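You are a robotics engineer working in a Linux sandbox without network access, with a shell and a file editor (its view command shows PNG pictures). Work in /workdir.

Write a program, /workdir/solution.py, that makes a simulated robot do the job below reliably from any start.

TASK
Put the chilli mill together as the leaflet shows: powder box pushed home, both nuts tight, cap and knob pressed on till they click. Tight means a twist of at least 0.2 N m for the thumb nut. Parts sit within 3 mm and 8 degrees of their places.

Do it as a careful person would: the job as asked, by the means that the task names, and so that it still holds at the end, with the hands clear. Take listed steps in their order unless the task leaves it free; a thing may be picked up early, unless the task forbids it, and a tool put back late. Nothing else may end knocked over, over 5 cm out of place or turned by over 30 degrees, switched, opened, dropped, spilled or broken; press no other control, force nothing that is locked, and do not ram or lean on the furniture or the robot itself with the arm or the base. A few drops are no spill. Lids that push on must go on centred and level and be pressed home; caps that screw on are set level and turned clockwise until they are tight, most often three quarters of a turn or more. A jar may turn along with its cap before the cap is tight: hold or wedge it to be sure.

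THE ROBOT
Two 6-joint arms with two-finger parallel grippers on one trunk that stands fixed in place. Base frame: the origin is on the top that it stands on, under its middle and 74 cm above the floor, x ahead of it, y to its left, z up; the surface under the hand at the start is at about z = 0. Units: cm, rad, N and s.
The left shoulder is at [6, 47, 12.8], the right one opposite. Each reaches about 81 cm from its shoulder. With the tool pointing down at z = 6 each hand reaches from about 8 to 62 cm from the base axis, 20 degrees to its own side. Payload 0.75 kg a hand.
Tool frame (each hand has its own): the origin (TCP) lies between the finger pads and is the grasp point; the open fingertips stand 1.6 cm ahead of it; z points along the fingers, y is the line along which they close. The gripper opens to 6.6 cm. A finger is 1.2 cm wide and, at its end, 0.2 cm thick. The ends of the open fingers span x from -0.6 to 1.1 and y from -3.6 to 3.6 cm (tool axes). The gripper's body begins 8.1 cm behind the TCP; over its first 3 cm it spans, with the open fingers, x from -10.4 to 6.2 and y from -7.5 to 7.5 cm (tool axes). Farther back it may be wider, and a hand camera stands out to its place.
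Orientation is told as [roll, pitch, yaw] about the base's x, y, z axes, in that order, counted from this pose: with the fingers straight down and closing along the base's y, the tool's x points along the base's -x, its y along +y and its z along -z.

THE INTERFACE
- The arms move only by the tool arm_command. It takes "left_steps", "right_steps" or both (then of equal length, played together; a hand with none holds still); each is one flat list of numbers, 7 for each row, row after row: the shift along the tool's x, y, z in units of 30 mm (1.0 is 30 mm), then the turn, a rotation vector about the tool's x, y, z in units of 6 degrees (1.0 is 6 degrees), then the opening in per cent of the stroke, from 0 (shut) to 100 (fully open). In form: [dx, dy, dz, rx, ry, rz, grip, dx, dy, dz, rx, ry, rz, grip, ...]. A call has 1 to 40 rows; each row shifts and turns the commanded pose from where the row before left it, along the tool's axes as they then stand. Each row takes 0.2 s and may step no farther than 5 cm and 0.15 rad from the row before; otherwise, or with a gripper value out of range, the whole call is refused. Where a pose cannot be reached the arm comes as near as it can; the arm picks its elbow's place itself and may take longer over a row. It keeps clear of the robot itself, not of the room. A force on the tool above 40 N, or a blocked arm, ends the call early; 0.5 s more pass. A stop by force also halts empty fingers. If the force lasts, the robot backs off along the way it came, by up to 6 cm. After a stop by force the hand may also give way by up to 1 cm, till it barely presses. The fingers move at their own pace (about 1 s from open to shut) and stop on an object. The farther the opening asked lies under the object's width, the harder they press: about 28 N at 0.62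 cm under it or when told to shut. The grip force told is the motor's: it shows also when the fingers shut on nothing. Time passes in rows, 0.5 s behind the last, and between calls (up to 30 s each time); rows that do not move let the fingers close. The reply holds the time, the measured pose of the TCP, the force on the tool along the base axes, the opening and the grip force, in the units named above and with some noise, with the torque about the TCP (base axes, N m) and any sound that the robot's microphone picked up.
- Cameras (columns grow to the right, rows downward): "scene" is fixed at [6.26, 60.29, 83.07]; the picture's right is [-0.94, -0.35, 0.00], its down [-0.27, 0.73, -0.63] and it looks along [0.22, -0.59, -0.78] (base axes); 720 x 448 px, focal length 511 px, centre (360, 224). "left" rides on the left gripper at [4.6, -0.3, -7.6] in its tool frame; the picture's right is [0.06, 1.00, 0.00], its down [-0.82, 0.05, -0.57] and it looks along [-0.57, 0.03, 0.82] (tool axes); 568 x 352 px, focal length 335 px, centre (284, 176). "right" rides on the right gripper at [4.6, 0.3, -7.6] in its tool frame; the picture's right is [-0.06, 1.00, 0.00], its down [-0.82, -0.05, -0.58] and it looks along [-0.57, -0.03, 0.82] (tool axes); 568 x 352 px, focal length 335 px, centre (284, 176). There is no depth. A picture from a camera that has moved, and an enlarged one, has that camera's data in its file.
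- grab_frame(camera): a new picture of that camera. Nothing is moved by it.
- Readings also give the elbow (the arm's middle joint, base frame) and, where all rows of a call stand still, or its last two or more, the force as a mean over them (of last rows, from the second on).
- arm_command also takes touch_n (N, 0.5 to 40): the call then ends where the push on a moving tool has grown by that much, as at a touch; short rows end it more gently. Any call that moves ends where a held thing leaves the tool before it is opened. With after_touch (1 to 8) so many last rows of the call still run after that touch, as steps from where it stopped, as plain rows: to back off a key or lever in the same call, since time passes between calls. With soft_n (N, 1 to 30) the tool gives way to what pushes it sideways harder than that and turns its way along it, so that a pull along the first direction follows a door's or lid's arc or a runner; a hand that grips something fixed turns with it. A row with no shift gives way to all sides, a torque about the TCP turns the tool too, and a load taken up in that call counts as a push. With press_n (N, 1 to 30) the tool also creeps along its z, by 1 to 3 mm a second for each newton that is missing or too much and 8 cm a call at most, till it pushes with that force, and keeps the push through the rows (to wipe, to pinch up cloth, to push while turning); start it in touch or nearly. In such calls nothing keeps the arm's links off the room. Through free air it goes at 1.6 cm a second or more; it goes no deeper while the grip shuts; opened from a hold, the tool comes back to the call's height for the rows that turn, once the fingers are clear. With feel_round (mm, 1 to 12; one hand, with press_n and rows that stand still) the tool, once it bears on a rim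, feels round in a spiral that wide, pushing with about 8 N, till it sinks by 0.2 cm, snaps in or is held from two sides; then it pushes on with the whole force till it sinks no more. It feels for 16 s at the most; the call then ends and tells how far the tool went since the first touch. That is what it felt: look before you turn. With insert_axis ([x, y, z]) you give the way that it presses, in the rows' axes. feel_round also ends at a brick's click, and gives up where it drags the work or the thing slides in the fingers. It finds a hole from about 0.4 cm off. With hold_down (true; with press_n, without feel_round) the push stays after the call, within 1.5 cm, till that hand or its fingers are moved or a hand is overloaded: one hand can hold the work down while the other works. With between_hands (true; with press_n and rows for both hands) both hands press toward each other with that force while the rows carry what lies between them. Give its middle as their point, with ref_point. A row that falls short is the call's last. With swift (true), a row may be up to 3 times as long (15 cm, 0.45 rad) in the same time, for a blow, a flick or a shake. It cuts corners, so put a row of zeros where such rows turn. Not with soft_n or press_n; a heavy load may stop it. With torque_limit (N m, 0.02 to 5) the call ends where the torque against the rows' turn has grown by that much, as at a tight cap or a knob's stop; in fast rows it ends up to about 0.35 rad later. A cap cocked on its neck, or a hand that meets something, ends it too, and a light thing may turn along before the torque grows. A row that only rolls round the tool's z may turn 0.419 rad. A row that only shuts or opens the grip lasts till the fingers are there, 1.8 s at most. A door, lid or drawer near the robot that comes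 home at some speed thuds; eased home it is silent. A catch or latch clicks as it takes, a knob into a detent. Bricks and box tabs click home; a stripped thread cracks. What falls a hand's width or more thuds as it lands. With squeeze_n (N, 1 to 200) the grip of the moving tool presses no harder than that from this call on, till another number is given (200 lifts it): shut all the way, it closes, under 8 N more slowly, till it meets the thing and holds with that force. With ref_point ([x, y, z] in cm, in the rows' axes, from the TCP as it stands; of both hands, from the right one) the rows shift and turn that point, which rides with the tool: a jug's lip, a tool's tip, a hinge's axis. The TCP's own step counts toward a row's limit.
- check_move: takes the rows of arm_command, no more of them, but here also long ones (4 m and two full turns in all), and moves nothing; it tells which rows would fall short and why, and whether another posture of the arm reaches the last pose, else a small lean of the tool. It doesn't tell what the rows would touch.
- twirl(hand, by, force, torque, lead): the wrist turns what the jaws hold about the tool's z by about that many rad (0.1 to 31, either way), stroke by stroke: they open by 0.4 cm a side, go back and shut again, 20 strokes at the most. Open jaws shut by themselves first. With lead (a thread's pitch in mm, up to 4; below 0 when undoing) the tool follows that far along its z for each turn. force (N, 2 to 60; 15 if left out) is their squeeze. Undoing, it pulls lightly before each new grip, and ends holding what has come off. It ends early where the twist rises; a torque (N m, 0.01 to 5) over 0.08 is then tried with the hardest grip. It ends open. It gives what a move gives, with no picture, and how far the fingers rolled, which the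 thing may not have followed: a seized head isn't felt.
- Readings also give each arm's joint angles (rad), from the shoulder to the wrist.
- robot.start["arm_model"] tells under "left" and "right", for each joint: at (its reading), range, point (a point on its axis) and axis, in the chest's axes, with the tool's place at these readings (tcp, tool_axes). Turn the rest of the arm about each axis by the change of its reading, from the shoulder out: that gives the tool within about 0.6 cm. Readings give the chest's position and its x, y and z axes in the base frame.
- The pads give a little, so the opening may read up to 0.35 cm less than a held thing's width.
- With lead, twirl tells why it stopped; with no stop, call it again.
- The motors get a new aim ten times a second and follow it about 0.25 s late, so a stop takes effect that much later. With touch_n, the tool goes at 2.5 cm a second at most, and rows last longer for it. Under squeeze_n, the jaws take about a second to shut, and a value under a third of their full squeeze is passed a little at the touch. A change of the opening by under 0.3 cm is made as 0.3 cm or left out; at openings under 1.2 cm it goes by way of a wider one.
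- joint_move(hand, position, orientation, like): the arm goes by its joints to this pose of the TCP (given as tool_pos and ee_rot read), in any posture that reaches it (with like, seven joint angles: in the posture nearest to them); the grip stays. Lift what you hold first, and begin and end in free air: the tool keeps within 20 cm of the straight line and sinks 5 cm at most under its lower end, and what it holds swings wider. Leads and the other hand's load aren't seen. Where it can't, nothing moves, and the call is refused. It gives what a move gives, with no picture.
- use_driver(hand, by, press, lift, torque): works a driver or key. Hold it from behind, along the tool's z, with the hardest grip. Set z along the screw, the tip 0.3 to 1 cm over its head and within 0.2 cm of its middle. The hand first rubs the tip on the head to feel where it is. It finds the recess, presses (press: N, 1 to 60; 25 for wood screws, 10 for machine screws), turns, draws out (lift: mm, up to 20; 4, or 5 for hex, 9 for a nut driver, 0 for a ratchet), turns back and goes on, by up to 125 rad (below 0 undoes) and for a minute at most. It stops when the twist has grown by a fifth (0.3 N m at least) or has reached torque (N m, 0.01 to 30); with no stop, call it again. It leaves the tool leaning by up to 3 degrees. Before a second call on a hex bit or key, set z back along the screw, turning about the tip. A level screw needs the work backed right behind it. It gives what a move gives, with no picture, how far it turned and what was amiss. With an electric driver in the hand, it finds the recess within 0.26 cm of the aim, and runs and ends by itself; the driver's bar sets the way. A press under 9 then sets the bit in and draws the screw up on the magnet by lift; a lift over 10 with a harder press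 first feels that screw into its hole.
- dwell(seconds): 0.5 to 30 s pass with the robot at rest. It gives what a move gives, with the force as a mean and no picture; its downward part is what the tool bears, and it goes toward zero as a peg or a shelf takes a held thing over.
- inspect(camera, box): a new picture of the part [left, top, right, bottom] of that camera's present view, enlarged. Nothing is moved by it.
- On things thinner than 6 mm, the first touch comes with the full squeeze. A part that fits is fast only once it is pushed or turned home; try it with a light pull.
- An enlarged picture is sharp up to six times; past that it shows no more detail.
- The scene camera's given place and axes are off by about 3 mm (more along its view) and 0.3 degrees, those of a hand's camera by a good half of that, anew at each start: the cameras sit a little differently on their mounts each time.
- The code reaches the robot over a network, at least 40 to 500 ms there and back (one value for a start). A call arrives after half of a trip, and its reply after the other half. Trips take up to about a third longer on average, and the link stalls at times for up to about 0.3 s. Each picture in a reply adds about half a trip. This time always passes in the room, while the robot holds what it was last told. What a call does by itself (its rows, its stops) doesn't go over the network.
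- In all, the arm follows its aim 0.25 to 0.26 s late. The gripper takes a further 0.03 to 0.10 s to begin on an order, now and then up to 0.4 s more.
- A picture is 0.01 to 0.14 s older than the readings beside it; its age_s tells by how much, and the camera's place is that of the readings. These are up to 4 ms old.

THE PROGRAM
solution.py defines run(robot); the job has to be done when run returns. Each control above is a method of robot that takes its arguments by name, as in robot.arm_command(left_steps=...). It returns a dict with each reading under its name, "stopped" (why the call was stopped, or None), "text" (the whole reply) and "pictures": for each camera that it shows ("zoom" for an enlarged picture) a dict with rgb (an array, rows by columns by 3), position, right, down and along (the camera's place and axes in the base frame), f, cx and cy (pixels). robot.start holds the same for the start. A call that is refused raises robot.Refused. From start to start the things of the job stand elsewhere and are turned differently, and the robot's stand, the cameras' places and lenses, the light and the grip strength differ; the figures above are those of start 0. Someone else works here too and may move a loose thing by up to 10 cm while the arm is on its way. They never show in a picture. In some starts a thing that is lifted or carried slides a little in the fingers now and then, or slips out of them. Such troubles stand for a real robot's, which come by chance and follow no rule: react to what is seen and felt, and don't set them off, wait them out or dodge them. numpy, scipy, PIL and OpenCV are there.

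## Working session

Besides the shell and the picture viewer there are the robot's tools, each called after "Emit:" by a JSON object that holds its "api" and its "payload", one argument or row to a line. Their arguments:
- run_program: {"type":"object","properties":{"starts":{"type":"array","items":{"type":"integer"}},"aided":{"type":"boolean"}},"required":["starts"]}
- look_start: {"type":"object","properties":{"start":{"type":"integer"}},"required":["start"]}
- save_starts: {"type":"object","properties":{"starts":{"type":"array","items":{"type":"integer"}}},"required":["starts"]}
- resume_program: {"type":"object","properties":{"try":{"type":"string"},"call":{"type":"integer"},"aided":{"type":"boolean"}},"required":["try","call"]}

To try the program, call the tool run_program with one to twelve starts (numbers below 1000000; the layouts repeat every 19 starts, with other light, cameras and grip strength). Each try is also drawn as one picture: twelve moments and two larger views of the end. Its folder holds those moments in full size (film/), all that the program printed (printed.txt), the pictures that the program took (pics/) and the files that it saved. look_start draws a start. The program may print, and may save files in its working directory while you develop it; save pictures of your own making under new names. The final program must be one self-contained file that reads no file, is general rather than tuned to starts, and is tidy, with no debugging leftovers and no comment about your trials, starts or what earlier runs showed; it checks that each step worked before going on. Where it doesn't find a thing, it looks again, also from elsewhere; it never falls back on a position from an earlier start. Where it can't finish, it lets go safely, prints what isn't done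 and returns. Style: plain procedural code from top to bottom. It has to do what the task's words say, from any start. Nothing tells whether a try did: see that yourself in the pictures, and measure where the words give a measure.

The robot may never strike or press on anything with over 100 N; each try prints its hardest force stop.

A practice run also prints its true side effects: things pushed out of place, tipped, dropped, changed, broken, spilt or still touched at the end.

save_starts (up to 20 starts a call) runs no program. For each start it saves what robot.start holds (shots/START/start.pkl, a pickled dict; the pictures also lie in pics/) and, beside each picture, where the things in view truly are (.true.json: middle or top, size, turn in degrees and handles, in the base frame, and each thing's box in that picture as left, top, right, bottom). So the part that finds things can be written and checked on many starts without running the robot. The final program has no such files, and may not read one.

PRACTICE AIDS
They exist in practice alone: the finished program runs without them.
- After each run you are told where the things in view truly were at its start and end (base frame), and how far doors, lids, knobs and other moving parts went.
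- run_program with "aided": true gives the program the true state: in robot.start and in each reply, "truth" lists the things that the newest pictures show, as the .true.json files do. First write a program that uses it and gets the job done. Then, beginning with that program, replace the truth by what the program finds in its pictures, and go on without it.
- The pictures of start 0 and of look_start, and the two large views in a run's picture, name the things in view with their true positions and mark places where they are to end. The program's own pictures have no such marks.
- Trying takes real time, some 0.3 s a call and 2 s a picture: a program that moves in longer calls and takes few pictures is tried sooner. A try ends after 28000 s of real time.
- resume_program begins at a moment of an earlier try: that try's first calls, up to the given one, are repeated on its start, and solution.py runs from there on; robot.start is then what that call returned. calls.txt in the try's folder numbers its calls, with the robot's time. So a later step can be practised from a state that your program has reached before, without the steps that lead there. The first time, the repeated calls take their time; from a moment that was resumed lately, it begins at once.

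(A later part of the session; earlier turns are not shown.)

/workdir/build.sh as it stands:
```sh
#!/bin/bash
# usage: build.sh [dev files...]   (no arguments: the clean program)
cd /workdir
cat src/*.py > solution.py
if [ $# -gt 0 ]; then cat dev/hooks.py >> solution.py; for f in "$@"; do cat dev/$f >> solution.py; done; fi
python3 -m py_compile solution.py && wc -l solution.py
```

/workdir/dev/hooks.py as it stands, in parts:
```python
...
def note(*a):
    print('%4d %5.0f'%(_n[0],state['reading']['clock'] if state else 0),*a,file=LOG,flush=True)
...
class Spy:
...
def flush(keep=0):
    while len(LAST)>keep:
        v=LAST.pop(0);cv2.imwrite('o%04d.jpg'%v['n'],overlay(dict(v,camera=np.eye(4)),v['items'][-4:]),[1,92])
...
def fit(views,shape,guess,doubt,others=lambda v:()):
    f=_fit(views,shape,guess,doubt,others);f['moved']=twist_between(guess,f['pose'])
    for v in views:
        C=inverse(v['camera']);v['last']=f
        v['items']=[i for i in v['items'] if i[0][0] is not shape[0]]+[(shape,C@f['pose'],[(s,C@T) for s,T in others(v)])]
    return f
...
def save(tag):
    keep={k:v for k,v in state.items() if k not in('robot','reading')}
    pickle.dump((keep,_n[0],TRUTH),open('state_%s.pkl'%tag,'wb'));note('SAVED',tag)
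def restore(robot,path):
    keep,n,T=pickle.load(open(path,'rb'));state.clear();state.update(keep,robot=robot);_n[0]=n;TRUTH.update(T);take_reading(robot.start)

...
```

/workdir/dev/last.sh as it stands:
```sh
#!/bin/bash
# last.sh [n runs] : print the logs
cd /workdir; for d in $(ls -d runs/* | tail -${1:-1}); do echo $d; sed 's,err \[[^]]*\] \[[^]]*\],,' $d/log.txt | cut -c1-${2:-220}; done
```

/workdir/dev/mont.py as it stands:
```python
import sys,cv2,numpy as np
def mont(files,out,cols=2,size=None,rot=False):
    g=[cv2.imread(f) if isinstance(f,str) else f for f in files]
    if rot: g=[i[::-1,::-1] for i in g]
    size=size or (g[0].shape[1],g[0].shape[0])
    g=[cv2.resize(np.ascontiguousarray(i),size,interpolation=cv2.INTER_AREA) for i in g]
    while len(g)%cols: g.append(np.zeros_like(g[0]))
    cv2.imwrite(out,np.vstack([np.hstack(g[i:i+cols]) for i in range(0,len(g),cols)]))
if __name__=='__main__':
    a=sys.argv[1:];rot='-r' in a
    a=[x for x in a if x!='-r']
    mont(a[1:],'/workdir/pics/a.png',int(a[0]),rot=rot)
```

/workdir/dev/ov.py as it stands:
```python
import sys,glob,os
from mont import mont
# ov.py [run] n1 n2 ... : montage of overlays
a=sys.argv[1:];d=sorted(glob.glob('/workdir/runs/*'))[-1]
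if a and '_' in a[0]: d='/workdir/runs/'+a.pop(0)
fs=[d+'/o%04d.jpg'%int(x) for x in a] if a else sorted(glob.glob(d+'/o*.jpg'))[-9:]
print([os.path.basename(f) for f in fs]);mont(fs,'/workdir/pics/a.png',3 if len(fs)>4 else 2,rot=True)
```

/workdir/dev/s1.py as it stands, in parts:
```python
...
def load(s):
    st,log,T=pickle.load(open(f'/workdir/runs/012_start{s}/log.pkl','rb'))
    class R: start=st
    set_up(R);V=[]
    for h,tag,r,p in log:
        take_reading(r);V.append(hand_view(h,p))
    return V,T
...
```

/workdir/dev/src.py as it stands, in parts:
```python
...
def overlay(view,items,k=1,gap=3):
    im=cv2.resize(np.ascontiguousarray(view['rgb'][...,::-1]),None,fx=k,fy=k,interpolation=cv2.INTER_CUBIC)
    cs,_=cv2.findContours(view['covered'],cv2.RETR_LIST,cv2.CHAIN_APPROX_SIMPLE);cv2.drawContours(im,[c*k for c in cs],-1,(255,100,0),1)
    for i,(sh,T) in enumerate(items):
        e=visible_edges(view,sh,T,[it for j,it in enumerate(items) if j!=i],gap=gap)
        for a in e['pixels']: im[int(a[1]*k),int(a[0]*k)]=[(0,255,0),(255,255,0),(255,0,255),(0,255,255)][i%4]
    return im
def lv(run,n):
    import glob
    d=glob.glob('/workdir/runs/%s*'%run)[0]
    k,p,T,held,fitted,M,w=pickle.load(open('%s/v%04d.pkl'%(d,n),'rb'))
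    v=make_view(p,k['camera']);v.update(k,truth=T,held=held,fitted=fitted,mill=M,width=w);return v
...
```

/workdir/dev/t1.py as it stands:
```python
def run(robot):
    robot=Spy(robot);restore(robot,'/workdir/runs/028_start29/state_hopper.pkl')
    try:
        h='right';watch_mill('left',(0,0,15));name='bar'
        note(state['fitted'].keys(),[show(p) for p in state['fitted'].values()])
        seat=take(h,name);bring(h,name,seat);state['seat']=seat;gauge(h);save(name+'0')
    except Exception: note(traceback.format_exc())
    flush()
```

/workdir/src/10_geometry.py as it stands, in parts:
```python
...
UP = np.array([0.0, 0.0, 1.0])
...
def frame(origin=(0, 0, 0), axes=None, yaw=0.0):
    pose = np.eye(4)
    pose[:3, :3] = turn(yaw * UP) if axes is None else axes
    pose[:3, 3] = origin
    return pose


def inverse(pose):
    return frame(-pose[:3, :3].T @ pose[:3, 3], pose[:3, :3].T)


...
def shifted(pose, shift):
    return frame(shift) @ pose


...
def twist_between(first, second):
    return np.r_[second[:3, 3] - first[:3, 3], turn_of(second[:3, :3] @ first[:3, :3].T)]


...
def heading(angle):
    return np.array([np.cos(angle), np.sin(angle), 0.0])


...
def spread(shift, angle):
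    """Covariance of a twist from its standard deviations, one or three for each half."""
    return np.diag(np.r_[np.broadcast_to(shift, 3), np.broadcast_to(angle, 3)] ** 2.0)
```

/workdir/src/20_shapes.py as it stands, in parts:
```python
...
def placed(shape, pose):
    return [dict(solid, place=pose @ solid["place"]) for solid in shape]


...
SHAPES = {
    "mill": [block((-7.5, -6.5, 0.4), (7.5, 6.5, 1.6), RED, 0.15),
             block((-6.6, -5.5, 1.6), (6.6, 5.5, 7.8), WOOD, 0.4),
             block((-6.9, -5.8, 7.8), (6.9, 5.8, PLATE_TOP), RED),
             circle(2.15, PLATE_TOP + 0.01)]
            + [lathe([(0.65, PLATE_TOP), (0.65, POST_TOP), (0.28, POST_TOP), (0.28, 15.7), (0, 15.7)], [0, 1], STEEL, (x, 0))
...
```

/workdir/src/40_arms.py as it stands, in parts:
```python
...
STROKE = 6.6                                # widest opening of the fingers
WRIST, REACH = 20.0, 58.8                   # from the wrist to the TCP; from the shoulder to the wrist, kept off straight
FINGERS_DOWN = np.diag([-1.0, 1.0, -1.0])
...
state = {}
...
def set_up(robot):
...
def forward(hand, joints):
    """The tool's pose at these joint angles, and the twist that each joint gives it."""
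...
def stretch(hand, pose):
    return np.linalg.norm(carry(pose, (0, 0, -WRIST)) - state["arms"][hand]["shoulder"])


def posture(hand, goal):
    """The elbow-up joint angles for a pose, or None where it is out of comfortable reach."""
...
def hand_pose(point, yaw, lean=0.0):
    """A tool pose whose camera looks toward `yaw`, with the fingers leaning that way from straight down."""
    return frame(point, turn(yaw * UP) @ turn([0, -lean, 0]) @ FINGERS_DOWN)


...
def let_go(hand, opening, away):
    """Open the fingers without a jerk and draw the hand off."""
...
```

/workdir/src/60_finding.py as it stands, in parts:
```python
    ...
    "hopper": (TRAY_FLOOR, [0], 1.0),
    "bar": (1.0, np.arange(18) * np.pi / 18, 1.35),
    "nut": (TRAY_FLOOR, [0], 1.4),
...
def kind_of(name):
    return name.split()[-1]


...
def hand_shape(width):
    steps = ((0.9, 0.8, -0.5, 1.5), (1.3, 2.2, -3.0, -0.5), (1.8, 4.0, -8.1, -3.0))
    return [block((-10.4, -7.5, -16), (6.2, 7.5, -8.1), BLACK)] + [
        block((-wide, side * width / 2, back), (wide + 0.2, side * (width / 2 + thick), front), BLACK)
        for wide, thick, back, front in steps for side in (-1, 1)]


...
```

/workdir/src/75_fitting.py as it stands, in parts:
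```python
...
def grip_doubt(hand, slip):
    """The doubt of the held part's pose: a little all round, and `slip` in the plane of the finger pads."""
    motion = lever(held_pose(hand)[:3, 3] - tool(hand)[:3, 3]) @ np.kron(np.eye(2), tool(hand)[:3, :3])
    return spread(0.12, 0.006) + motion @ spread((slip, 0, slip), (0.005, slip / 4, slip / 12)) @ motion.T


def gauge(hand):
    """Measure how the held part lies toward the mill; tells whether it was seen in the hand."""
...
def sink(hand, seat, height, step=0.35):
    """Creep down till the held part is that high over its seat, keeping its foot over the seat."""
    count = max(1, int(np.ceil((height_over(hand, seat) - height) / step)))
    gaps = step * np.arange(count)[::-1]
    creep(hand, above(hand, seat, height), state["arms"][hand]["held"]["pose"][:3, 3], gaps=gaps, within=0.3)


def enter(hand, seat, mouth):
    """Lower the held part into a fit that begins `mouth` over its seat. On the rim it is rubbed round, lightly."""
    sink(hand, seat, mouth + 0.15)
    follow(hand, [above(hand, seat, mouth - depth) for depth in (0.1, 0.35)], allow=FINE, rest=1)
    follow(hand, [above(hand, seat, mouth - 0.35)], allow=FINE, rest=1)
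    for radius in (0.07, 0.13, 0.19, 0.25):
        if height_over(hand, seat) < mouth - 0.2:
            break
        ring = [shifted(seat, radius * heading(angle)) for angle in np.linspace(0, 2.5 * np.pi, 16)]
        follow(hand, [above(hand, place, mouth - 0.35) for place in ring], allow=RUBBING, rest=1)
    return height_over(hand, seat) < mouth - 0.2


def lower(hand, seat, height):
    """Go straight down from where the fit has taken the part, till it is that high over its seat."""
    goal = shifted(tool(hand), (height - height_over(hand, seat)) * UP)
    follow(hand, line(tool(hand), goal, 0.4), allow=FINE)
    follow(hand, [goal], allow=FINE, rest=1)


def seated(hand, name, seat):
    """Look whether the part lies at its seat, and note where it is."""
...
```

Emit:
{"api": "resume_program", "payload": {
  "try": "028_start29",
  "call": 267,
  "aided": true
}}

```text
start 29: the program ran to its end; ended at 338 s after 4 calls; force stops 0; side effects: none; picture: runs/029_start29/film.png
truly, at the start (base frame, cm): chilli mill middle [31.2, 9.6, 7.9], turned -27.0 degrees; powder box middle [24.2, 30.3, 2.4], turned -93.0 degrees; burr spindle middle [38.2, 26.9, 7.5], turned -93.0 degrees; ring burr middle [24.1, 42.3, 1.5], turned -93.0 degrees; brass hopper middle [36.5, 40.0, 2.8], turned -93.0 degrees; red bridge bar middle [40.0, -16.0, 1.6], turned -90.0 degrees; white spacer middle [24.0, -24.0, 1.4], turned -90.0 degrees; black crank middle [40.4, -34.4, 1.8], turned 171.0 degrees; thumb nut middle [24.0, -11.0, 1.1], turned -90.0 degrees; thumb nut middle [24.0, -17.5, 1.1], turned -90.0 degrees; domed cap middle [24.0, -30.0, 1.4], turned -90.0 degrees; wooden crank knob middle [33.5, -29.0, 2.2], turned -90.0 degrees; crank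 tray middle [31.5, -21.0, 0.7], turned -90.0 degrees; leaflet middle [58.6, 8.0, 13.3], turned -91.0 degrees; burr tray middle [30.8, 37.4, 1.2], turned -93.0 degrees
truly, at the end (base frame, cm): chilli mill middle [18.5, 2.8, 7.9], turned 167.0 degrees; powder box middle [19.0, 4.8, 3.5], turned 167.0 degrees; burr spindle middle [18.5, 2.8, 12.8], turned -104.0 degrees; ring burr middle [18.5, 2.7, 8.8], turned 121.0 degrees; brass hopper middle [18.4, 2.7, 10.9], turned 120.0 degrees; red bridge bar middle [40.0, -16.0, 1.6], turned -90.0 degrees; white spacer middle [24.0, -24.0, 1.4], turned -90.0 degrees; black crank middle [40.4, -34.4, 1.8], turned 171.0 degrees; thumb nut middle [24.0, -11.0, 1.1], turned -90.0 degrees; thumb nut middle [24.0, -17.5, 1.1], turned -90.0 degrees; domed cap middle [24.0, -30.0, 1.4], turned -90.0 degrees; wooden crank knob middle [33.5, -29.0, 2.2], turned -90.0 degrees; burr tray middle [30.8, 37.4, 1.2], turned -93.0 degrees; crank tray middle [31.5, -21.0, 0.7], turned -90.0 degrees; leaflet middle [58.6, 8.0, 13.3], turned -91.0 degrees
```

```bash
cd /workdir; dev/last.sh 1 220; cd dev; python3 ov.py
```

```text
runs/029_start29
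 269   334   mill l 0.61 178 s0.3 [-0.04 -0.02  0.06] (18.55 3.06 0.04 y166.5 t0.1) ([18.5, 2.8, 7.9], 167.0)
 269   334 dict_keys(['box', 'spindle', 'ring', 'hopper']) ['(0.00 -1.90 1.60 y0.0 t0.0)', '(0.01 0.02 6.21 y-90.1 t0.1)', '(-0.00 0.06 7.78 y45.0 t0.6)', '(0.03 0.02 8.58 y45.0 t0.1)']
 271   338 Traceback (most recent call last):
  File "solution.py", line 1562, in run
    seat=take(h,name);bring(h,name,seat);state['seat']=seat;gauge(h);save(name+'0')
  File "solution.py", line 1338, in take
    grip, seat = best_grip(hand, name, pose, neighbours(hand, name, view, pose))
                 ~~~~~~~~~^^^^^^^^^^^^^^^^^^^^^^^^^^^^^^^^^^^^^^^^^^^^^^^^^^^^^^
  File "solution.py", line 1544, in best_grip
    g,s=_bg(h,name,P,pts);note('  grip',name,show(P),truth(name),show(P@g),show(s@g),'crowd %.1f'%crowding(P@g,PARTS[kind_of(name)]['width']+1.6,pts));return g,s
        ~~~^^^^^^^^^^^^^^
  File "solution.py", line 1297, in best_grip
    raise Trouble("the %s lies out of reach" % name)
<run_path>.Trouble: the bar lies out of reach

['o0269.jpg', 'o0271.jpg']
```

View /workdir/pics/a.png

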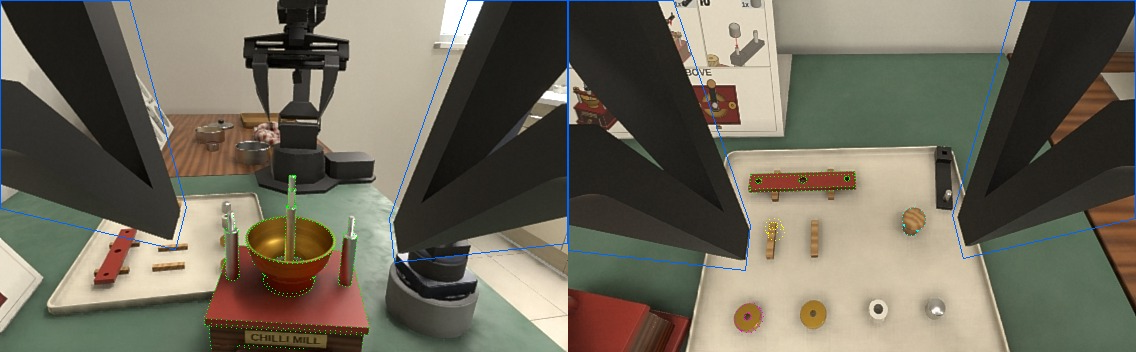

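```bash
cd /workdir/dev; cat > a5.py <<'EOF'
from src import *
import json
class R: pass
r=R();r.start=pickle.load(open('/workdir/shots/10/start.pkl','rb'))
set_up(r)
a=state['arms']['right'];print(a['range'],a['points'],a['zero'])
for e in np.arange(0,1.3,.1):
    j=np.array([0,.5,e,0,1.,0]);print('%.1f %.2f'%(e,stretch('right',forward('right',j)[0])),end='; ')
print()
for y in (0,1,2,3,4):
  print([ (z,None if posture('right',hand_pose((18.5,y,z),0)) is None else posture('right',hand_pose((18.5,y,z),0))[[1,2,4]].round(2).tolist()) for z in (16,20,22.5)])
for s in range(19):
    T={t['name']:t for f in glob.glob('/workdir/shots/%d/pics/*.true.json'%s) for t in (lambda d:d if isinstance(d,list) else d.get('things',d))(json.load(open(f)))}
    print(s,[(k,T[k]['centre'][:2],T[k]['yaw']) for k in ('crank tray','burr tray','chilli mill') if k in T])
EOF
python3 a5.py
```

```text
[[-3.05  3.05]
 [-1.82  1.22]
 [ 0.03  3.11]
 [-3.05  3.05]
 [-1.83  2.2 ]
 [-3.05  3.05]] [[  6.   -47.01   8.01]
 [  6.   -47.01  12.81]
 [ 15.64 -29.29  35.81]
 [ 24.28 -13.41  44.36]
 [ 28.6   -5.47  48.64]
 [ 28.54  -5.6   38.17]] [ 1.07  0.52  0.6  -0.    2.03  1.07]
0.0 60.27; 0.1 60.50; 0.2 60.57; 0.3 60.48; 0.4 60.25; 0.5 59.87; 0.6 59.34; 0.7 58.65; 0.8 57.83; 0.9 56.85; 1.0 55.74; 1.1 54.49; 1.2 53.10; 
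[(16, [0.46, 1.15, 1.54]), (20, [0.47, 1.0, 1.67]), (22.5, [0.48, 0.89, 1.77])]
[(16, [0.5, 1.08, 1.56]), (20, [0.51, 0.93, 1.7]), (22.5, [0.53, 0.8, 1.8])]
[(16, [0.54, 1.01, 1.59]), (20, [0.56, 0.85, 1.74]), (22.5, [0.59, 0.7, 1.84])]
[(16, [0.59, 0.93, 1.62]), (20, [0.62, 0.75, 1.78]), (22.5, None)]
[(16, [0.64, 0.85, 1.66]), (20, None), (22.5, None)]
0 [('crank tray', [36.7, -25.7], -89.0), ('burr tray', [36.2, 30.8], -91.0), ('chilli mill', [30.4, 2.6], 81.0)]
1 [('crank tray', [31.8, -27.0], -89.0), ('burr tray', [30.8, 32.7], -89.0), ('chilli mill', [29.8, 2.1], -174.0)]
2 [('crank tray', [36.6, -33.1], -89.0), ('burr tray', [35.7, 28.1], -87.0), ('chilli mill', [36.9, -2.2], 131.0)]
3 [('crank tray', [31.5, -26.0], -90.0), ('burr tray', [32.2, 32.4], -90.0), ('chilli mill', [31.1, 2.4], -57.0)]
4 [('crank tray', [36.7, -29.4], -92.0), ('burr tray', [35.5, 27.2], -88.0), ('chilli mill', [36.8, -1.7], -114.0)]
5 [('crank tray', [31.5, -26.0], -90.0), ('burr tray', [30.9, 30.6], -92.0), ('chilli mill', [28.2, 2.1], 156.0)]
6 [('crank tray', [36.9, -19.7], -89.0), ('burr tray', [36.2, 37.4], -89.0), ('chilli mill', [29.6, 10.3], -1.0)]
7 [('crank tray', [36.5, -36.0], -90.0), ('burr tray', [37.2, 19.8], -90.0), ('chilli mill', [36.8, -6.8], -92.0)]
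8 [('crank tray', [32.0, -25.5], -90.0), ('burr tray', [32.3, 31.8], -90.0), ('chilli mill', [30.7, 3.5], -98.0)]
9 [('crank tray', [31.3, -27.9], -92.0), ('burr tray', [30.8, 31.1], -91.0), ('chilli mill', [31.2, 2.5], -7.0)]
10 [('crank tray', [31.5, -21.0], -90.0), ('burr tray', [30.8, 37.4], -94.0), ('chilli mill', [31.2, 9.5], -27.0)]
11 [('crank tray', [31.5, -36.0], -90.0), ('burr tray', [30.9, 22.8], -89.0), ('chilli mill', [26.5, -4.8], -58.0)]
12 [('crank tray', [36.5, -27.6], -92.0), ('burr tray', [36.5, 33.0], -90.0), ('chilli mill', [33.4, 5.9], 138.0)]
13 [('crank tray', [31.4, -20.1], -87.0), ('burr tray', [31.5, 35.0], -93.0), ('chilli mill', [37.4, 8.2], 79.0)]
14 [('crank tray', [31.5, -26.0], -90.0), ('burr tray', [31.7, 32.6], -92.0), ('chilli mill', [37.4, 4.2], -102.0)]
15 [('crank tray', [36.5, -31.0], -90.0), ('burr tray', [36.2, 28.0], -91.0), ('chilli mill', [38.7, -2.6], 141.0)]
16 [('crank tray', [36.2, -29.6], -89.0), ('burr tray', [35.4, 28.3], -88.0), ('chilli mill', [34.6, -2.8], 13.0)]
17 [('crank tray', [36.5, -35.5], -88.0), ('burr tray', [36.8, 23.4], -90.0), ('chilli mill', [36.5, -6.9], -146.0)]
18 [('crank tray', [31.6, -27.6], -89.0), ('burr tray', [31.8, 31.0], -88.0), ('chilli mill', [25.5, 2.0], 158.0)]
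```

```bash
cd /workdir; sed -i 's/WRIST, REACH = 20.0, 58.8 /WRIST, REACH = 20.0, 59.7 /' src/40_arms.py; ./build.sh t1.py
```

```text
1564 solution.py
```

Emit:
{"api": "resume_program", "payload": {
  "try": "028_start29",
  "call": 267,
  "aided": true
}}

```text
start 29: the program ran to its end; ended at 364 s after 25 calls; force stops 0; side effects: ml bridge is still touched; picture: runs/030_start29/film.png
truly, at the start (base frame, cm): chilli mill middle [31.2, 9.6, 7.9], turned -27.0 degrees; powder box middle [24.2, 30.3, 2.4], turned -93.0 degrees; burr spindle middle [38.2, 26.9, 7.5], turned -93.0 degrees; ring burr middle [24.1, 42.3, 1.5], turned -93.0 degrees; brass hopper middle [36.5, 40.0, 2.8], turned -93.0 degrees; red bridge bar middle [40.0, -16.0, 1.6], turned -90.0 degrees; white spacer middle [24.0, -24.0, 1.4], turned -90.0 degrees; black crank middle [40.4, -34.4, 1.8], turned 171.0 degrees; thumb nut middle [24.0, -11.0, 1.1], turned -90.0 degrees; thumb nut middle [24.0, -17.5, 1.1], turned -90.0 degrees; domed cap middle [24.0, -30.0, 1.4], turned -90.0 degrees; wooden crank knob middle [33.5, -29.0, 2.2], turned -90.0 degrees; crank tray middle [31.5, -21.0, 0.7], turned -90.0 degrees; leaflet middle [58.6, 8.0, 13.3], turned -91.0 degrees; burr tray middle [30.8, 37.4, 1.2], turned -93.0 degrees
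truly, at the end (base frame, cm): chilli mill middle [18.5, 2.8, 7.9], turned 167.0 degrees; powder box middle [19.0, 4.8, 3.5], turned 167.0 degrees; burr spindle middle [18.5, 2.8, 12.8], turned -104.0 degrees; ring burr middle [18.5, 2.7, 8.8], turned 121.0 degrees; brass hopper middle [18.4, 2.7, 10.9], turned 120.0 degrees; red bridge bar middle [18.9, 2.8, 20.9], turned 167.0 degrees; white spacer middle [24.0, -24.0, 1.4], turned -90.0 degrees; black crank middle [40.4, -34.4, 1.8], turned 171.0 degrees; thumb nut middle [24.0, -11.0, 1.1], turned -90.0 degrees; thumb nut middle [24.0, -17.5, 1.1], turned -90.0 degrees; domed cap middle [24.0, -30.0, 1.4], turned -90.0 degrees; wooden crank knob middle [33.5, -29.0, 2.2], turned -90.0 degrees; burr tray middle [30.8, 37.4, 1.2], turned -93.0 degrees; crank tray middle [31.5, -21.0, 0.7], turned -90.0 degrees; leaflet middle [58.6, 8.0, 13.3], turned -91.0 degrees
```

```bash
cd /workdir; dev/last.sh 1 220; cd dev; python3 ov.py
```

```text
runs/030_start29
 269   333   mill l 0.57 168 s0.4 [0.   0.   0.02] (18.60 3.06 0.01 y166.3 t0.1) ([18.5, 2.8, 7.9], 167.0)
 269   333 dict_keys(['box', 'spindle', 'ring', 'hopper']) ['(0.00 -1.90 1.60 y0.0 t0.0)', '(0.01 0.02 6.21 y-90.1 t0.1)', '(-0.00 0.06 7.78 y45.0 t0.6)', '(0.03 0.02 8.58 y45.0 t0.1)']
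 271   337   grip bar (40.34 -16.13 0.97 y89.9 t1.0) ([40.0, -16.0, 1.6], -90.0, 0, [1.2, 1.9], '@271') <40.36 -15.93 2.07 y89.9 t1.0> <-0.20 0.00 14.95 y180.0 t0.0> crowd 0.0
 273   344     seen bar (40.13 -15.83 1.36 y89.7 t1.5) 2.07 
 275   345     seen bar (40.08 -15.80 1.39 y89.7 t2.1) 2.21 
 287   356   grasp bar True 2.38
 292   363   gauge bar (-0.13 -0.02 20.47 y-180.0 t0.2) -> 0.65/138 (-0.37 -0.20 20.58 y-179.1 t0.7) 0.62/131 (-0.38 -0.20 20.58 y-179.0 t0.8) REL [-0.39 -0.09] y0 t3 z[20.4, 21.3] l0.65/240 r0.68/52
 292   363 SAVED bar0
['o0269.jpg', 'o0271.jpg', 'o0273.jpg', 'o0275.jpg', 'o0290.jpg', 'o0291.jpg', 'o0292.jpg']
```

View /workdir/pics/a.png

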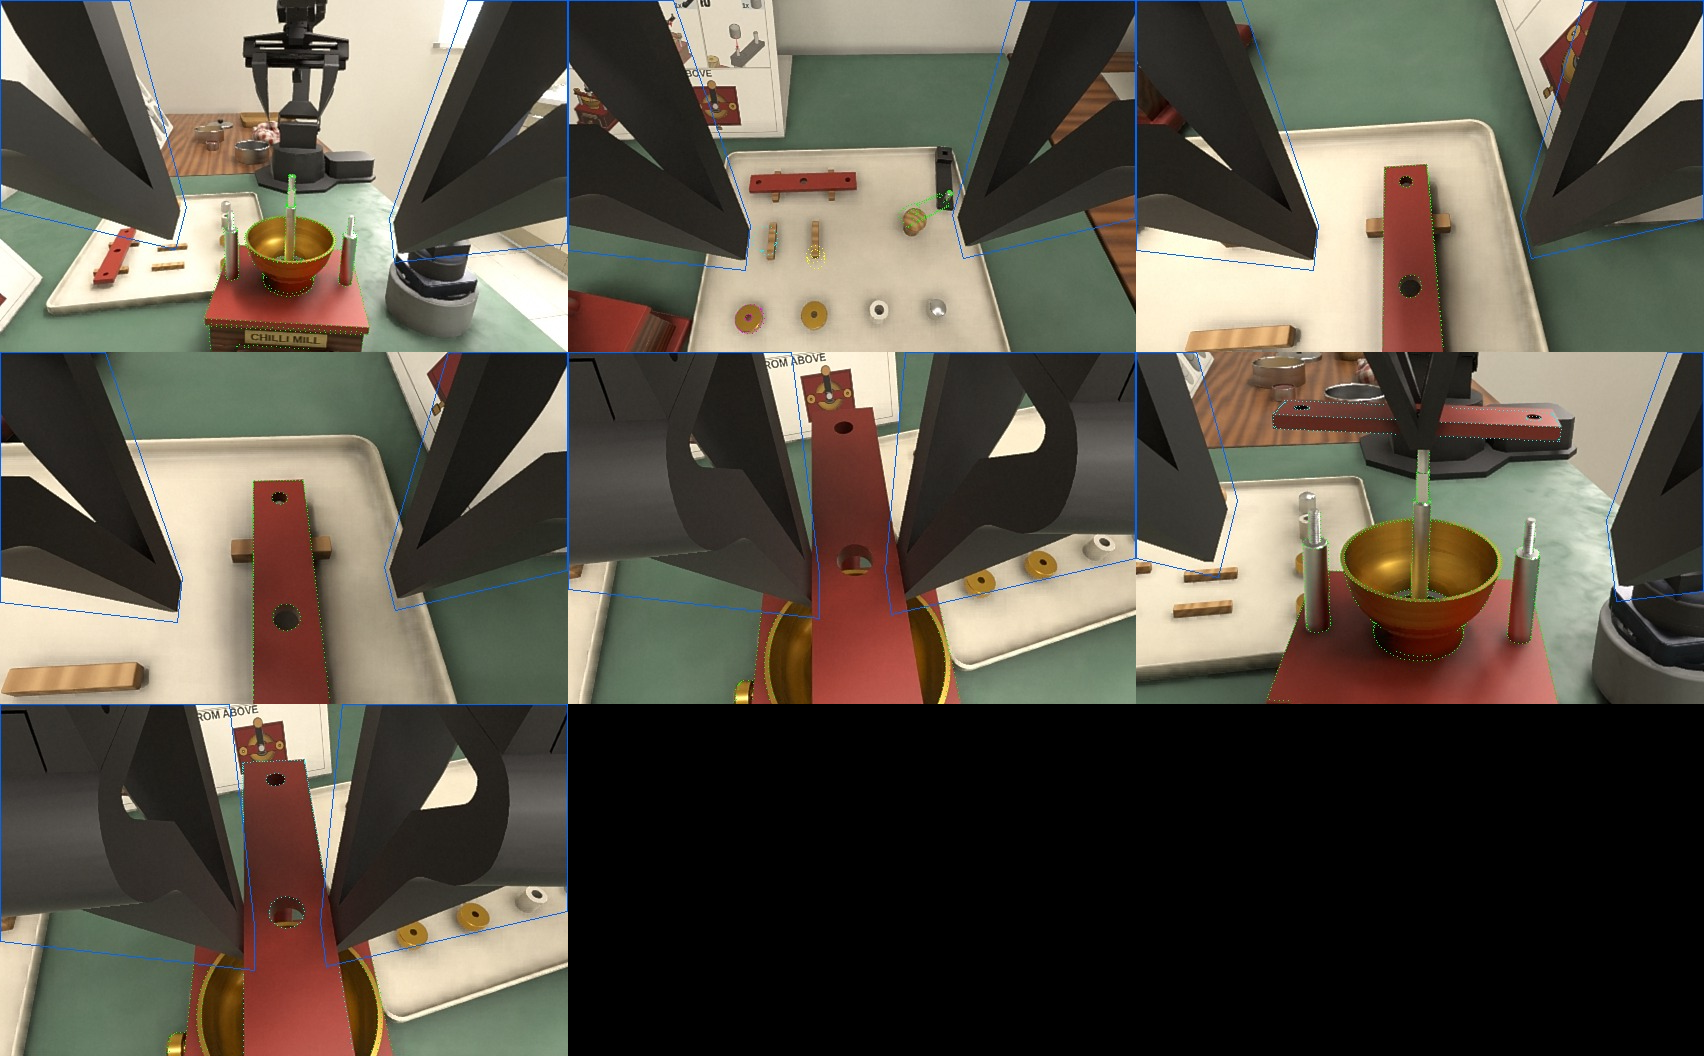

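```bash
cd /workdir/dev; cat > a5.py <<'EOF'
from src import *
def inm(v,T): return inverse(v['mill'])@T
ims=[]
for n in (291,292):
    v=lv('030',n);H=v['tool'] if n==292 else None
    vs=locals().setdefault('vs',[]);vs.append(v)
P=vs[1]['tool']@vs[1]['held']['pose']
for v in vs:
    B=SHAPES['mill']+[s for n,p in v['fitted'].items() for s in placed(SHAPES[kind_of(n)],p)]
    oth=[(SHAPES['bar'],P),(hand_shape(2.4),vs[1]['tool'])][:1+(v is vs[0])]
    for d in (spread(.15,.008),spread(.5,.04)):
        f=fit([v],B,v['mill'],d,lambda v:oth);print('mill',twist_between(v['mill'],f['pose'])*[1,1,1,57,57,57],f['share'],np.sqrt(np.diag(f['doubt']))*[1,1,1,57,57,57])
    g=fit([v],SHAPES['bar'],P,spread(.3,.06),lambda v:[(hand_shape(2.4),vs[1]['tool'])][:v is vs[0]])
    Q=inm(v,g['pose']);print('bar',Q[:3,3],Q[:3,2]*57,g['share'],np.sqrt(np.diag(g['doubt']))*[1,1,1,57,57,57])
    Q=inverse(f['pose'])@g['pose'];print('bar',Q[:3,3],Q[:3,2]*57)
    ims.append(overlay(v,[(B,f['pose']),(SHAPES['bar'],g['pose'])],2))
print(vs[1]['truth']['red bridge bar'])
cv2.imwrite('../pics/a.png',np.vstack([i[::-1,::-1] for i in ims]))
EOF
python3 a5.py
```

```text
mill [-0.05 -0.1  -0.07  0.39  0.13 -0.19] 0.650062295558412 [0.02 0.04 0.02 0.13 0.09 0.19]
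mill [-0.07 -0.12 -0.08  0.41  0.2  -0.35] 0.6600173162209793 [0.02 0.05 0.02 0.14 0.09 0.23]
bar [-0.43 -0.16 20.65] [-0.04 -3.73 56.88] 0.8694605504865968 [0.04 0.08 0.03 0.43 0.47 1.57]
bar [-0.36 -0.42 20.73] [ 0.28 -4.07 56.85]
mill [-0.02  0.02  0.05  0.28 -0.13 -0.17] 0.7319455602938362 [0.06 0.04 0.03 0.19 0.29 0.3 ]
mill [-0.1   0.07  0.08  0.53  0.2  -0.57] 0.7457004222952471 [0.1  0.05 0.03 0.23 0.49 0.46]
bar [-0.28 -0.11 20.74] [ 0.08 -0.65 57.  ] 0.7451562328376183 [0.02 0.02 0.03 1.41 0.4  0.09]
bar [-0.27 -0.23 20.66] [ 0.41 -1.12 56.99]
{'name': 'red bridge bar', 'centre': [18.9, 2.8, 20.9], 'size': [13.4, 2.4, 0.7], 'yaw': 167.0, 'tilt': 3, 'foot_top_z': [20.4, 21.3], 'n': 292}
```

View /workdir/pics/a.png

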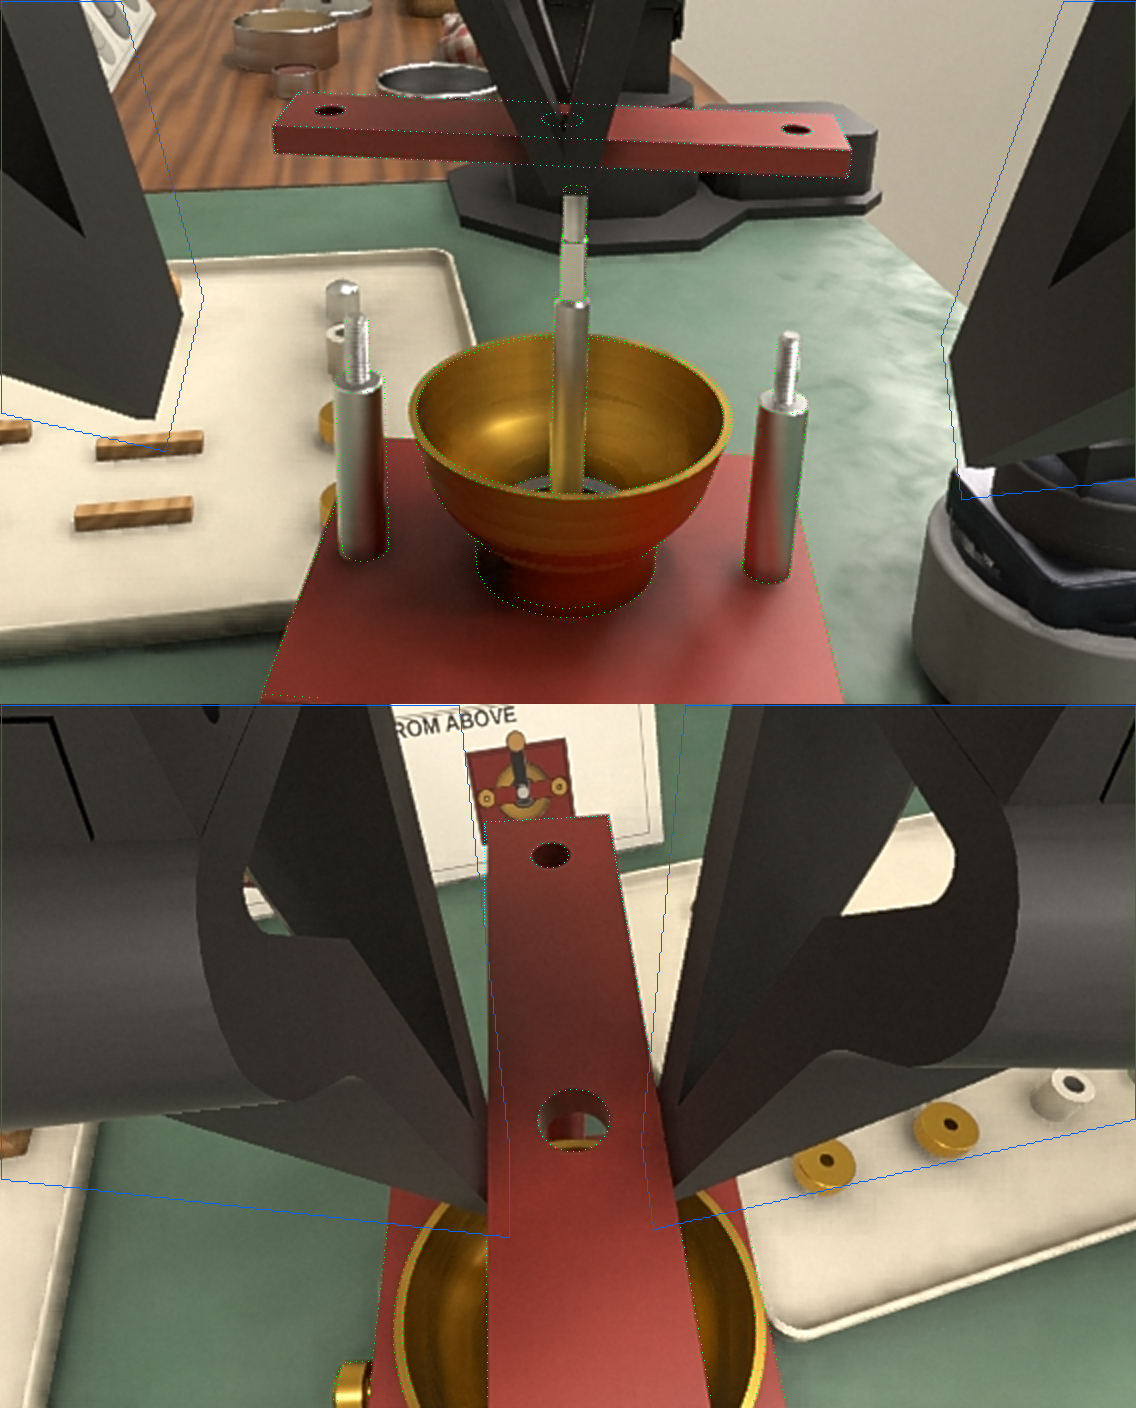

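```bash
cd /workdir; python3 - <<'EOF'
import re
p='src/75_fitting.py';s=open(p).read()
s=s.replace("(0.005, slip / 4, slip / 12)","(slip / 8, slip / 4, slip / 12)")
s=s.replace('''def enter(hand, seat, mouth):
    """Lower the held part into a fit that begins `mouth` over its seat. On the rim it is rubbed round, lightly."""''','''def enter(hand, seat, mouth, wide=0.25, swing=0.0):
    """Lower the held part into a fit that begins `mouth` over its seat.

    On the rim it is rubbed round lightly, in circles of up to `wide`, and turned to and fro by up to `swing`."""''')
s=s.replace('''    for radius in (0.07, 0.13, 0.19, 0.25):''','''    for share in (0.28, 0.52, 0.76, 1.0):''')
s=s.replace('''        ring = [shifted(seat, radius * heading(angle)) for angle in np.linspace(0, 2.5 * np.pi, 16)]
''','''        ring = [shifted(seat, share * wide * heading(1.25 * angle)) @ frame(yaw=share * swing * np.sin(angle))
                for angle in np.linspace(0, 2 * np.pi, 16)]
''')
open(p,'w').write(s)
p='src/60_finding.py';s=open(p).read()
s=s.replace('"bar": (1.0,','"bar": (1.2,')
open(p,'w').write(s)
EOF
cat > dev/t1.py <<'EOF'
def run(robot):
    robot=Spy(robot);restore(robot,'/workdir/runs/030_start29/state_bar0.pkl')
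    try:
        h='right';name='bar';seat=state['seat'];gauge(h)
        sink(h,seat,6.3);gauge(h);TRACE[0]=1
        enter(h,seat,5.75);enter(h,seat,4.35,.15);gauge(h);enter(h,seat,2.75,.15);gauge(h);save('a')
        enter(h,seat,1.85,.06,.06);gauge(h)
        lower(h,seat,-.05);gauge(h)
        let_go(h,4.0,7*UP);note('SEATED',seated(h,name,seat));save(name)
    except Exception: note(traceback.format_exc())
    flush()
EOF
./build.sh t1.py
```

```text
1570 solution.py
```

Emit:
{"api": "resume_program", "payload": {
  "try": "030_start29",
  "call": 292,
  "aided": true
}}

```text
start 29: the program ran to its end; ended at 414 s after 39 calls; force stops 0; side effects: none; picture: runs/031_start29/film.png
truly, at the start (base frame, cm): chilli mill middle [31.2, 9.6, 7.9], turned -27.0 degrees; powder box middle [24.2, 30.3, 2.4], turned -93.0 degrees; burr spindle middle [38.2, 26.9, 7.5], turned -93.0 degrees; ring burr middle [24.1, 42.3, 1.5], turned -93.0 degrees; brass hopper middle [36.5, 40.0, 2.8], turned -93.0 degrees; red bridge bar middle [40.0, -16.0, 1.6], turned -90.0 degrees; white spacer middle [24.0, -24.0, 1.4], turned -90.0 degrees; black crank middle [40.4, -34.4, 1.8], turned 171.0 degrees; thumb nut middle [24.0, -11.0, 1.1], turned -90.0 degrees; thumb nut middle [24.0, -17.5, 1.1], turned -90.0 degrees; domed cap middle [24.0, -30.0, 1.4], turned -90.0 degrees; wooden crank knob middle [33.5, -29.0, 2.2], turned -90.0 degrees; crank tray middle [31.5, -21.0, 0.7], turned -90.0 degrees; leaflet middle [58.6, 8.0, 13.3], turned -91.0 degrees; burr tray middle [30.8, 37.4, 1.2], turned -93.0 degrees
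truly, at the end (base frame, cm): chilli mill middle [18.5, 2.8, 7.9], turned 167.0 degrees; powder box middle [19.0, 4.8, 3.5], turned 167.0 degrees; burr spindle middle [18.5, 2.8, 12.8], turned -104.0 degrees; ring burr middle [18.5, 2.7, 8.8], turned 121.0 degrees; brass hopper middle [18.4, 2.7, 10.9], turned 120.0 degrees; red bridge bar middle [18.5, 2.8, 14.2], turned 166.0 degrees; white spacer middle [24.0, -24.0, 1.4], turned -90.0 degrees; black crank middle [40.4, -34.4, 1.8], turned 171.0 degrees; thumb nut middle [24.0, -11.0, 1.1], turned -90.0 degrees; thumb nut middle [24.0, -17.5, 1.1], turned -90.0 degrees; domed cap middle [24.0, -30.0, 1.4], turned -90.0 degrees; wooden crank knob middle [33.5, -29.0, 2.2], turned -90.0 degrees; burr tray middle [30.8, 37.4, 1.2], turned -93.0 degrees; crank tray middle [31.5, -21.0, 0.7], turned -90.0 degrees; leaflet middle [58.6, 8.0, 13.3], turned -91.0 degrees
```

```bash
cd /workdir; dev/last.sh 1 220; cd dev; python3 ov.py
```

```text
runs/031_start29
 294   364   gauge bar (-0.37 -0.19 20.61 y-179.1 t0.7) -> 0.63/131 (-0.38 -0.20 20.59 y-179.1 t0.8) 0.79/166 (-0.33 -0.17 20.65 y-178.9 t3.8) REL [-0.39 -0.09] y0 t3 z[20.4, 21.3] l0.65/239 r0.71/54
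 298   367   gauge bar (0.02 -0.01 18.76 y179.9 t0.1) -> 0.85/179 (0.03 0.01 18.74 y179.7 t0.7) 0.80/169 (0.04 0.00 18.75 y179.7 t0.9) REL [-0.02  0.1 ] y-1 t1 z[18.5, 19.3] l0.63/220 r0.71/66
 299   369       . (0.01 0.03 18.75 y179.8 t0.7)  [3.9, 15.0, 3.6]
 300   370       . (0.13 0.16 19.64 y-179.8 t0.3)  [-0.9, -4.4, -5.9]
 301   371       . (0.07 0.10 20.14 y-179.9 t0.7)  [-2.7, -8.8, -6.1]
 302   375       . (0.04 0.05 20.08 y-179.9 t0.8)  [-2.3, -6.2, -2.0]
 303   379       . (-0.11 0.08 18.49 y179.5 t0.5)  [1.5, 7.0, 3.3]
 303   379   enter 5.75 True in 5 calls (-0.11 0.08 18.49 y179.5 t0.5) [1.5, 7.0, 3.3] 2.38
 304   380       . (-0.01 -0.01 18.49 y179.9 t0.3)  [0.5, 4.4, 1.1]
 305   381       . (-0.01 -0.04 18.28 y179.9 t0.3)  [1.9, 5.9, 1.1]
 306   382       . (-0.00 -0.06 17.41 y-179.7 t0.4)  [2.2, 9.7, 1.6]
 307   383       . (-0.08 -0.02 17.35 y179.9 t0.5)  [2.3, 11.4, 2.5]
 307   383   enter 4.35 True in 4 calls (-0.08 -0.02 17.35 y179.9 t0.5) [2.3, 11.4, 2.5] 2.38
 309   383   gauge bar (-0.08 -0.02 17.35 y179.9 t0.5) -> 0.91/185 (-0.10 0.01 17.28 y179.8 t0.3) 0.90/183 (-0.11 0.01 17.27 y179.8 t0.3) REL [-0.1  -0.02] y-1 t1 z[17.1, 17.9] l0.62/203 r0.69/79
 310   385       . (-0.10 0.04 17.26 y179.8 t0.3)  [2.6, 11.5, 2.0]
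 311   386       . (0.13 0.00 16.86 y179.8 t0.3)  [3.7, 10.4, 2.2]
 312   387       . (0.09 -0.06 16.63 y-179.7 t0.4)  [3.1, 12.2, 6.6]
 313   388       . (0.11 0.02 16.64 y-179.8 t0.8)  [0.7, 5.2, 2.7]
 314   392       . (-0.05 0.15 16.50 y-179.8 t0.4)  [-2.5, -6.1, -2.5]
 315   396       . (0.07 0.10 15.62 y-180.0 t0.4)  [0.3, 6.9, 1.2]
 315   396   enter 2.75 True in 6 calls (0.07 0.10 15.62 y-180.0 t0.4) [0.3, 6.9, 1.2] 2.38
 317   396   gauge bar (0.07 0.10 15.62 y-180.0 t0.4) -> 0.77/155 (0.05 0.05 15.64 y-179.8 t1.0) 0.83/166 (0.04 0.04 15.63 y-179.7 t1.8) REL [0.07 0.12] y-1 t1 z[15.4, 16.3] l0.63/180 r0.69/101
 317   396 SAVED a
 318   399       . (0.00 0.11 15.65 y-179.9 t0.7)  [-3.3, -9.5, -3.8]
 319   400       . (-0.10 0.04 15.63 y179.7 t0.3)  [-0.6, 3.6, 2.5]
 320   401       . (-0.09 0.04 15.45 y179.8 t0.3)  [-3.2, -10.1, -4.2]
 320   401   enter 1.85 True in 3 calls (-0.09 0.04 15.45 y179.8 t0.3) [-3.2, -10.1, -4.2] 2.38
 322   401   gauge bar (-0.09 0.04 15.45 y179.8 t0.3) -> 0.80/162 (-0.10 0.02 15.39 y179.7 t0.6) 0.82/166 (-0.09 0.02 15.40 y179.7 t1.1) REL [-0.02  0.1 ] y-1 t1 z[15.2, 16.1] l0.63/175 r0.63/92
 323   404       . (-0.08 -0.04 13.96 y179.8 t1.0)  [-0.1, 0.8, 2.7]
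 324   405       . (-0.09 -0.05 13.90 y179.9 t0.9)  [3.1, 7.0, 11.9]
 324   405   lowered (-0.09 -0.05 13.90 y179.9 t0.9) [3.1, 7.0, 11.9] 2.38
 326   405   gauge bar (-0.09 -0.05 13.90 y179.9 t0.9) -> 0.88/159 (-0.07 -0.08 13.89 y179.8 t0.9) 0.83/149 (-0.08 -0.09 13.89 y179.8 t1.4) REL [0. 0.] y-1 t0 z[13.8, 14.5] l0.66/156 r0.57/104
 329   411       . <-0.03 0.08 21.03 y179.2 t2.4>  [-3.3, -13.7, -5.4]
 331   411   meas bar (0.00 0.00 13.85 y180.0 t0.0) -> 0.80/191 (-0.05 -0.10 13.88 y179.7 t1.0) REL [0. 0.] y-1 t0 z[13.8, 14.5] l0.53/194 r0.49/141
 331   411 SEATED True
 331   411 SAVED bar
['o0309.jpg', 'o0316.jpg', 'o0317.jpg', 'o0321.jpg', 'o0322.jpg', 'o0325.jpg', 'o0326.jpg', 'o0330.jpg', 'o0331.jpg']
```

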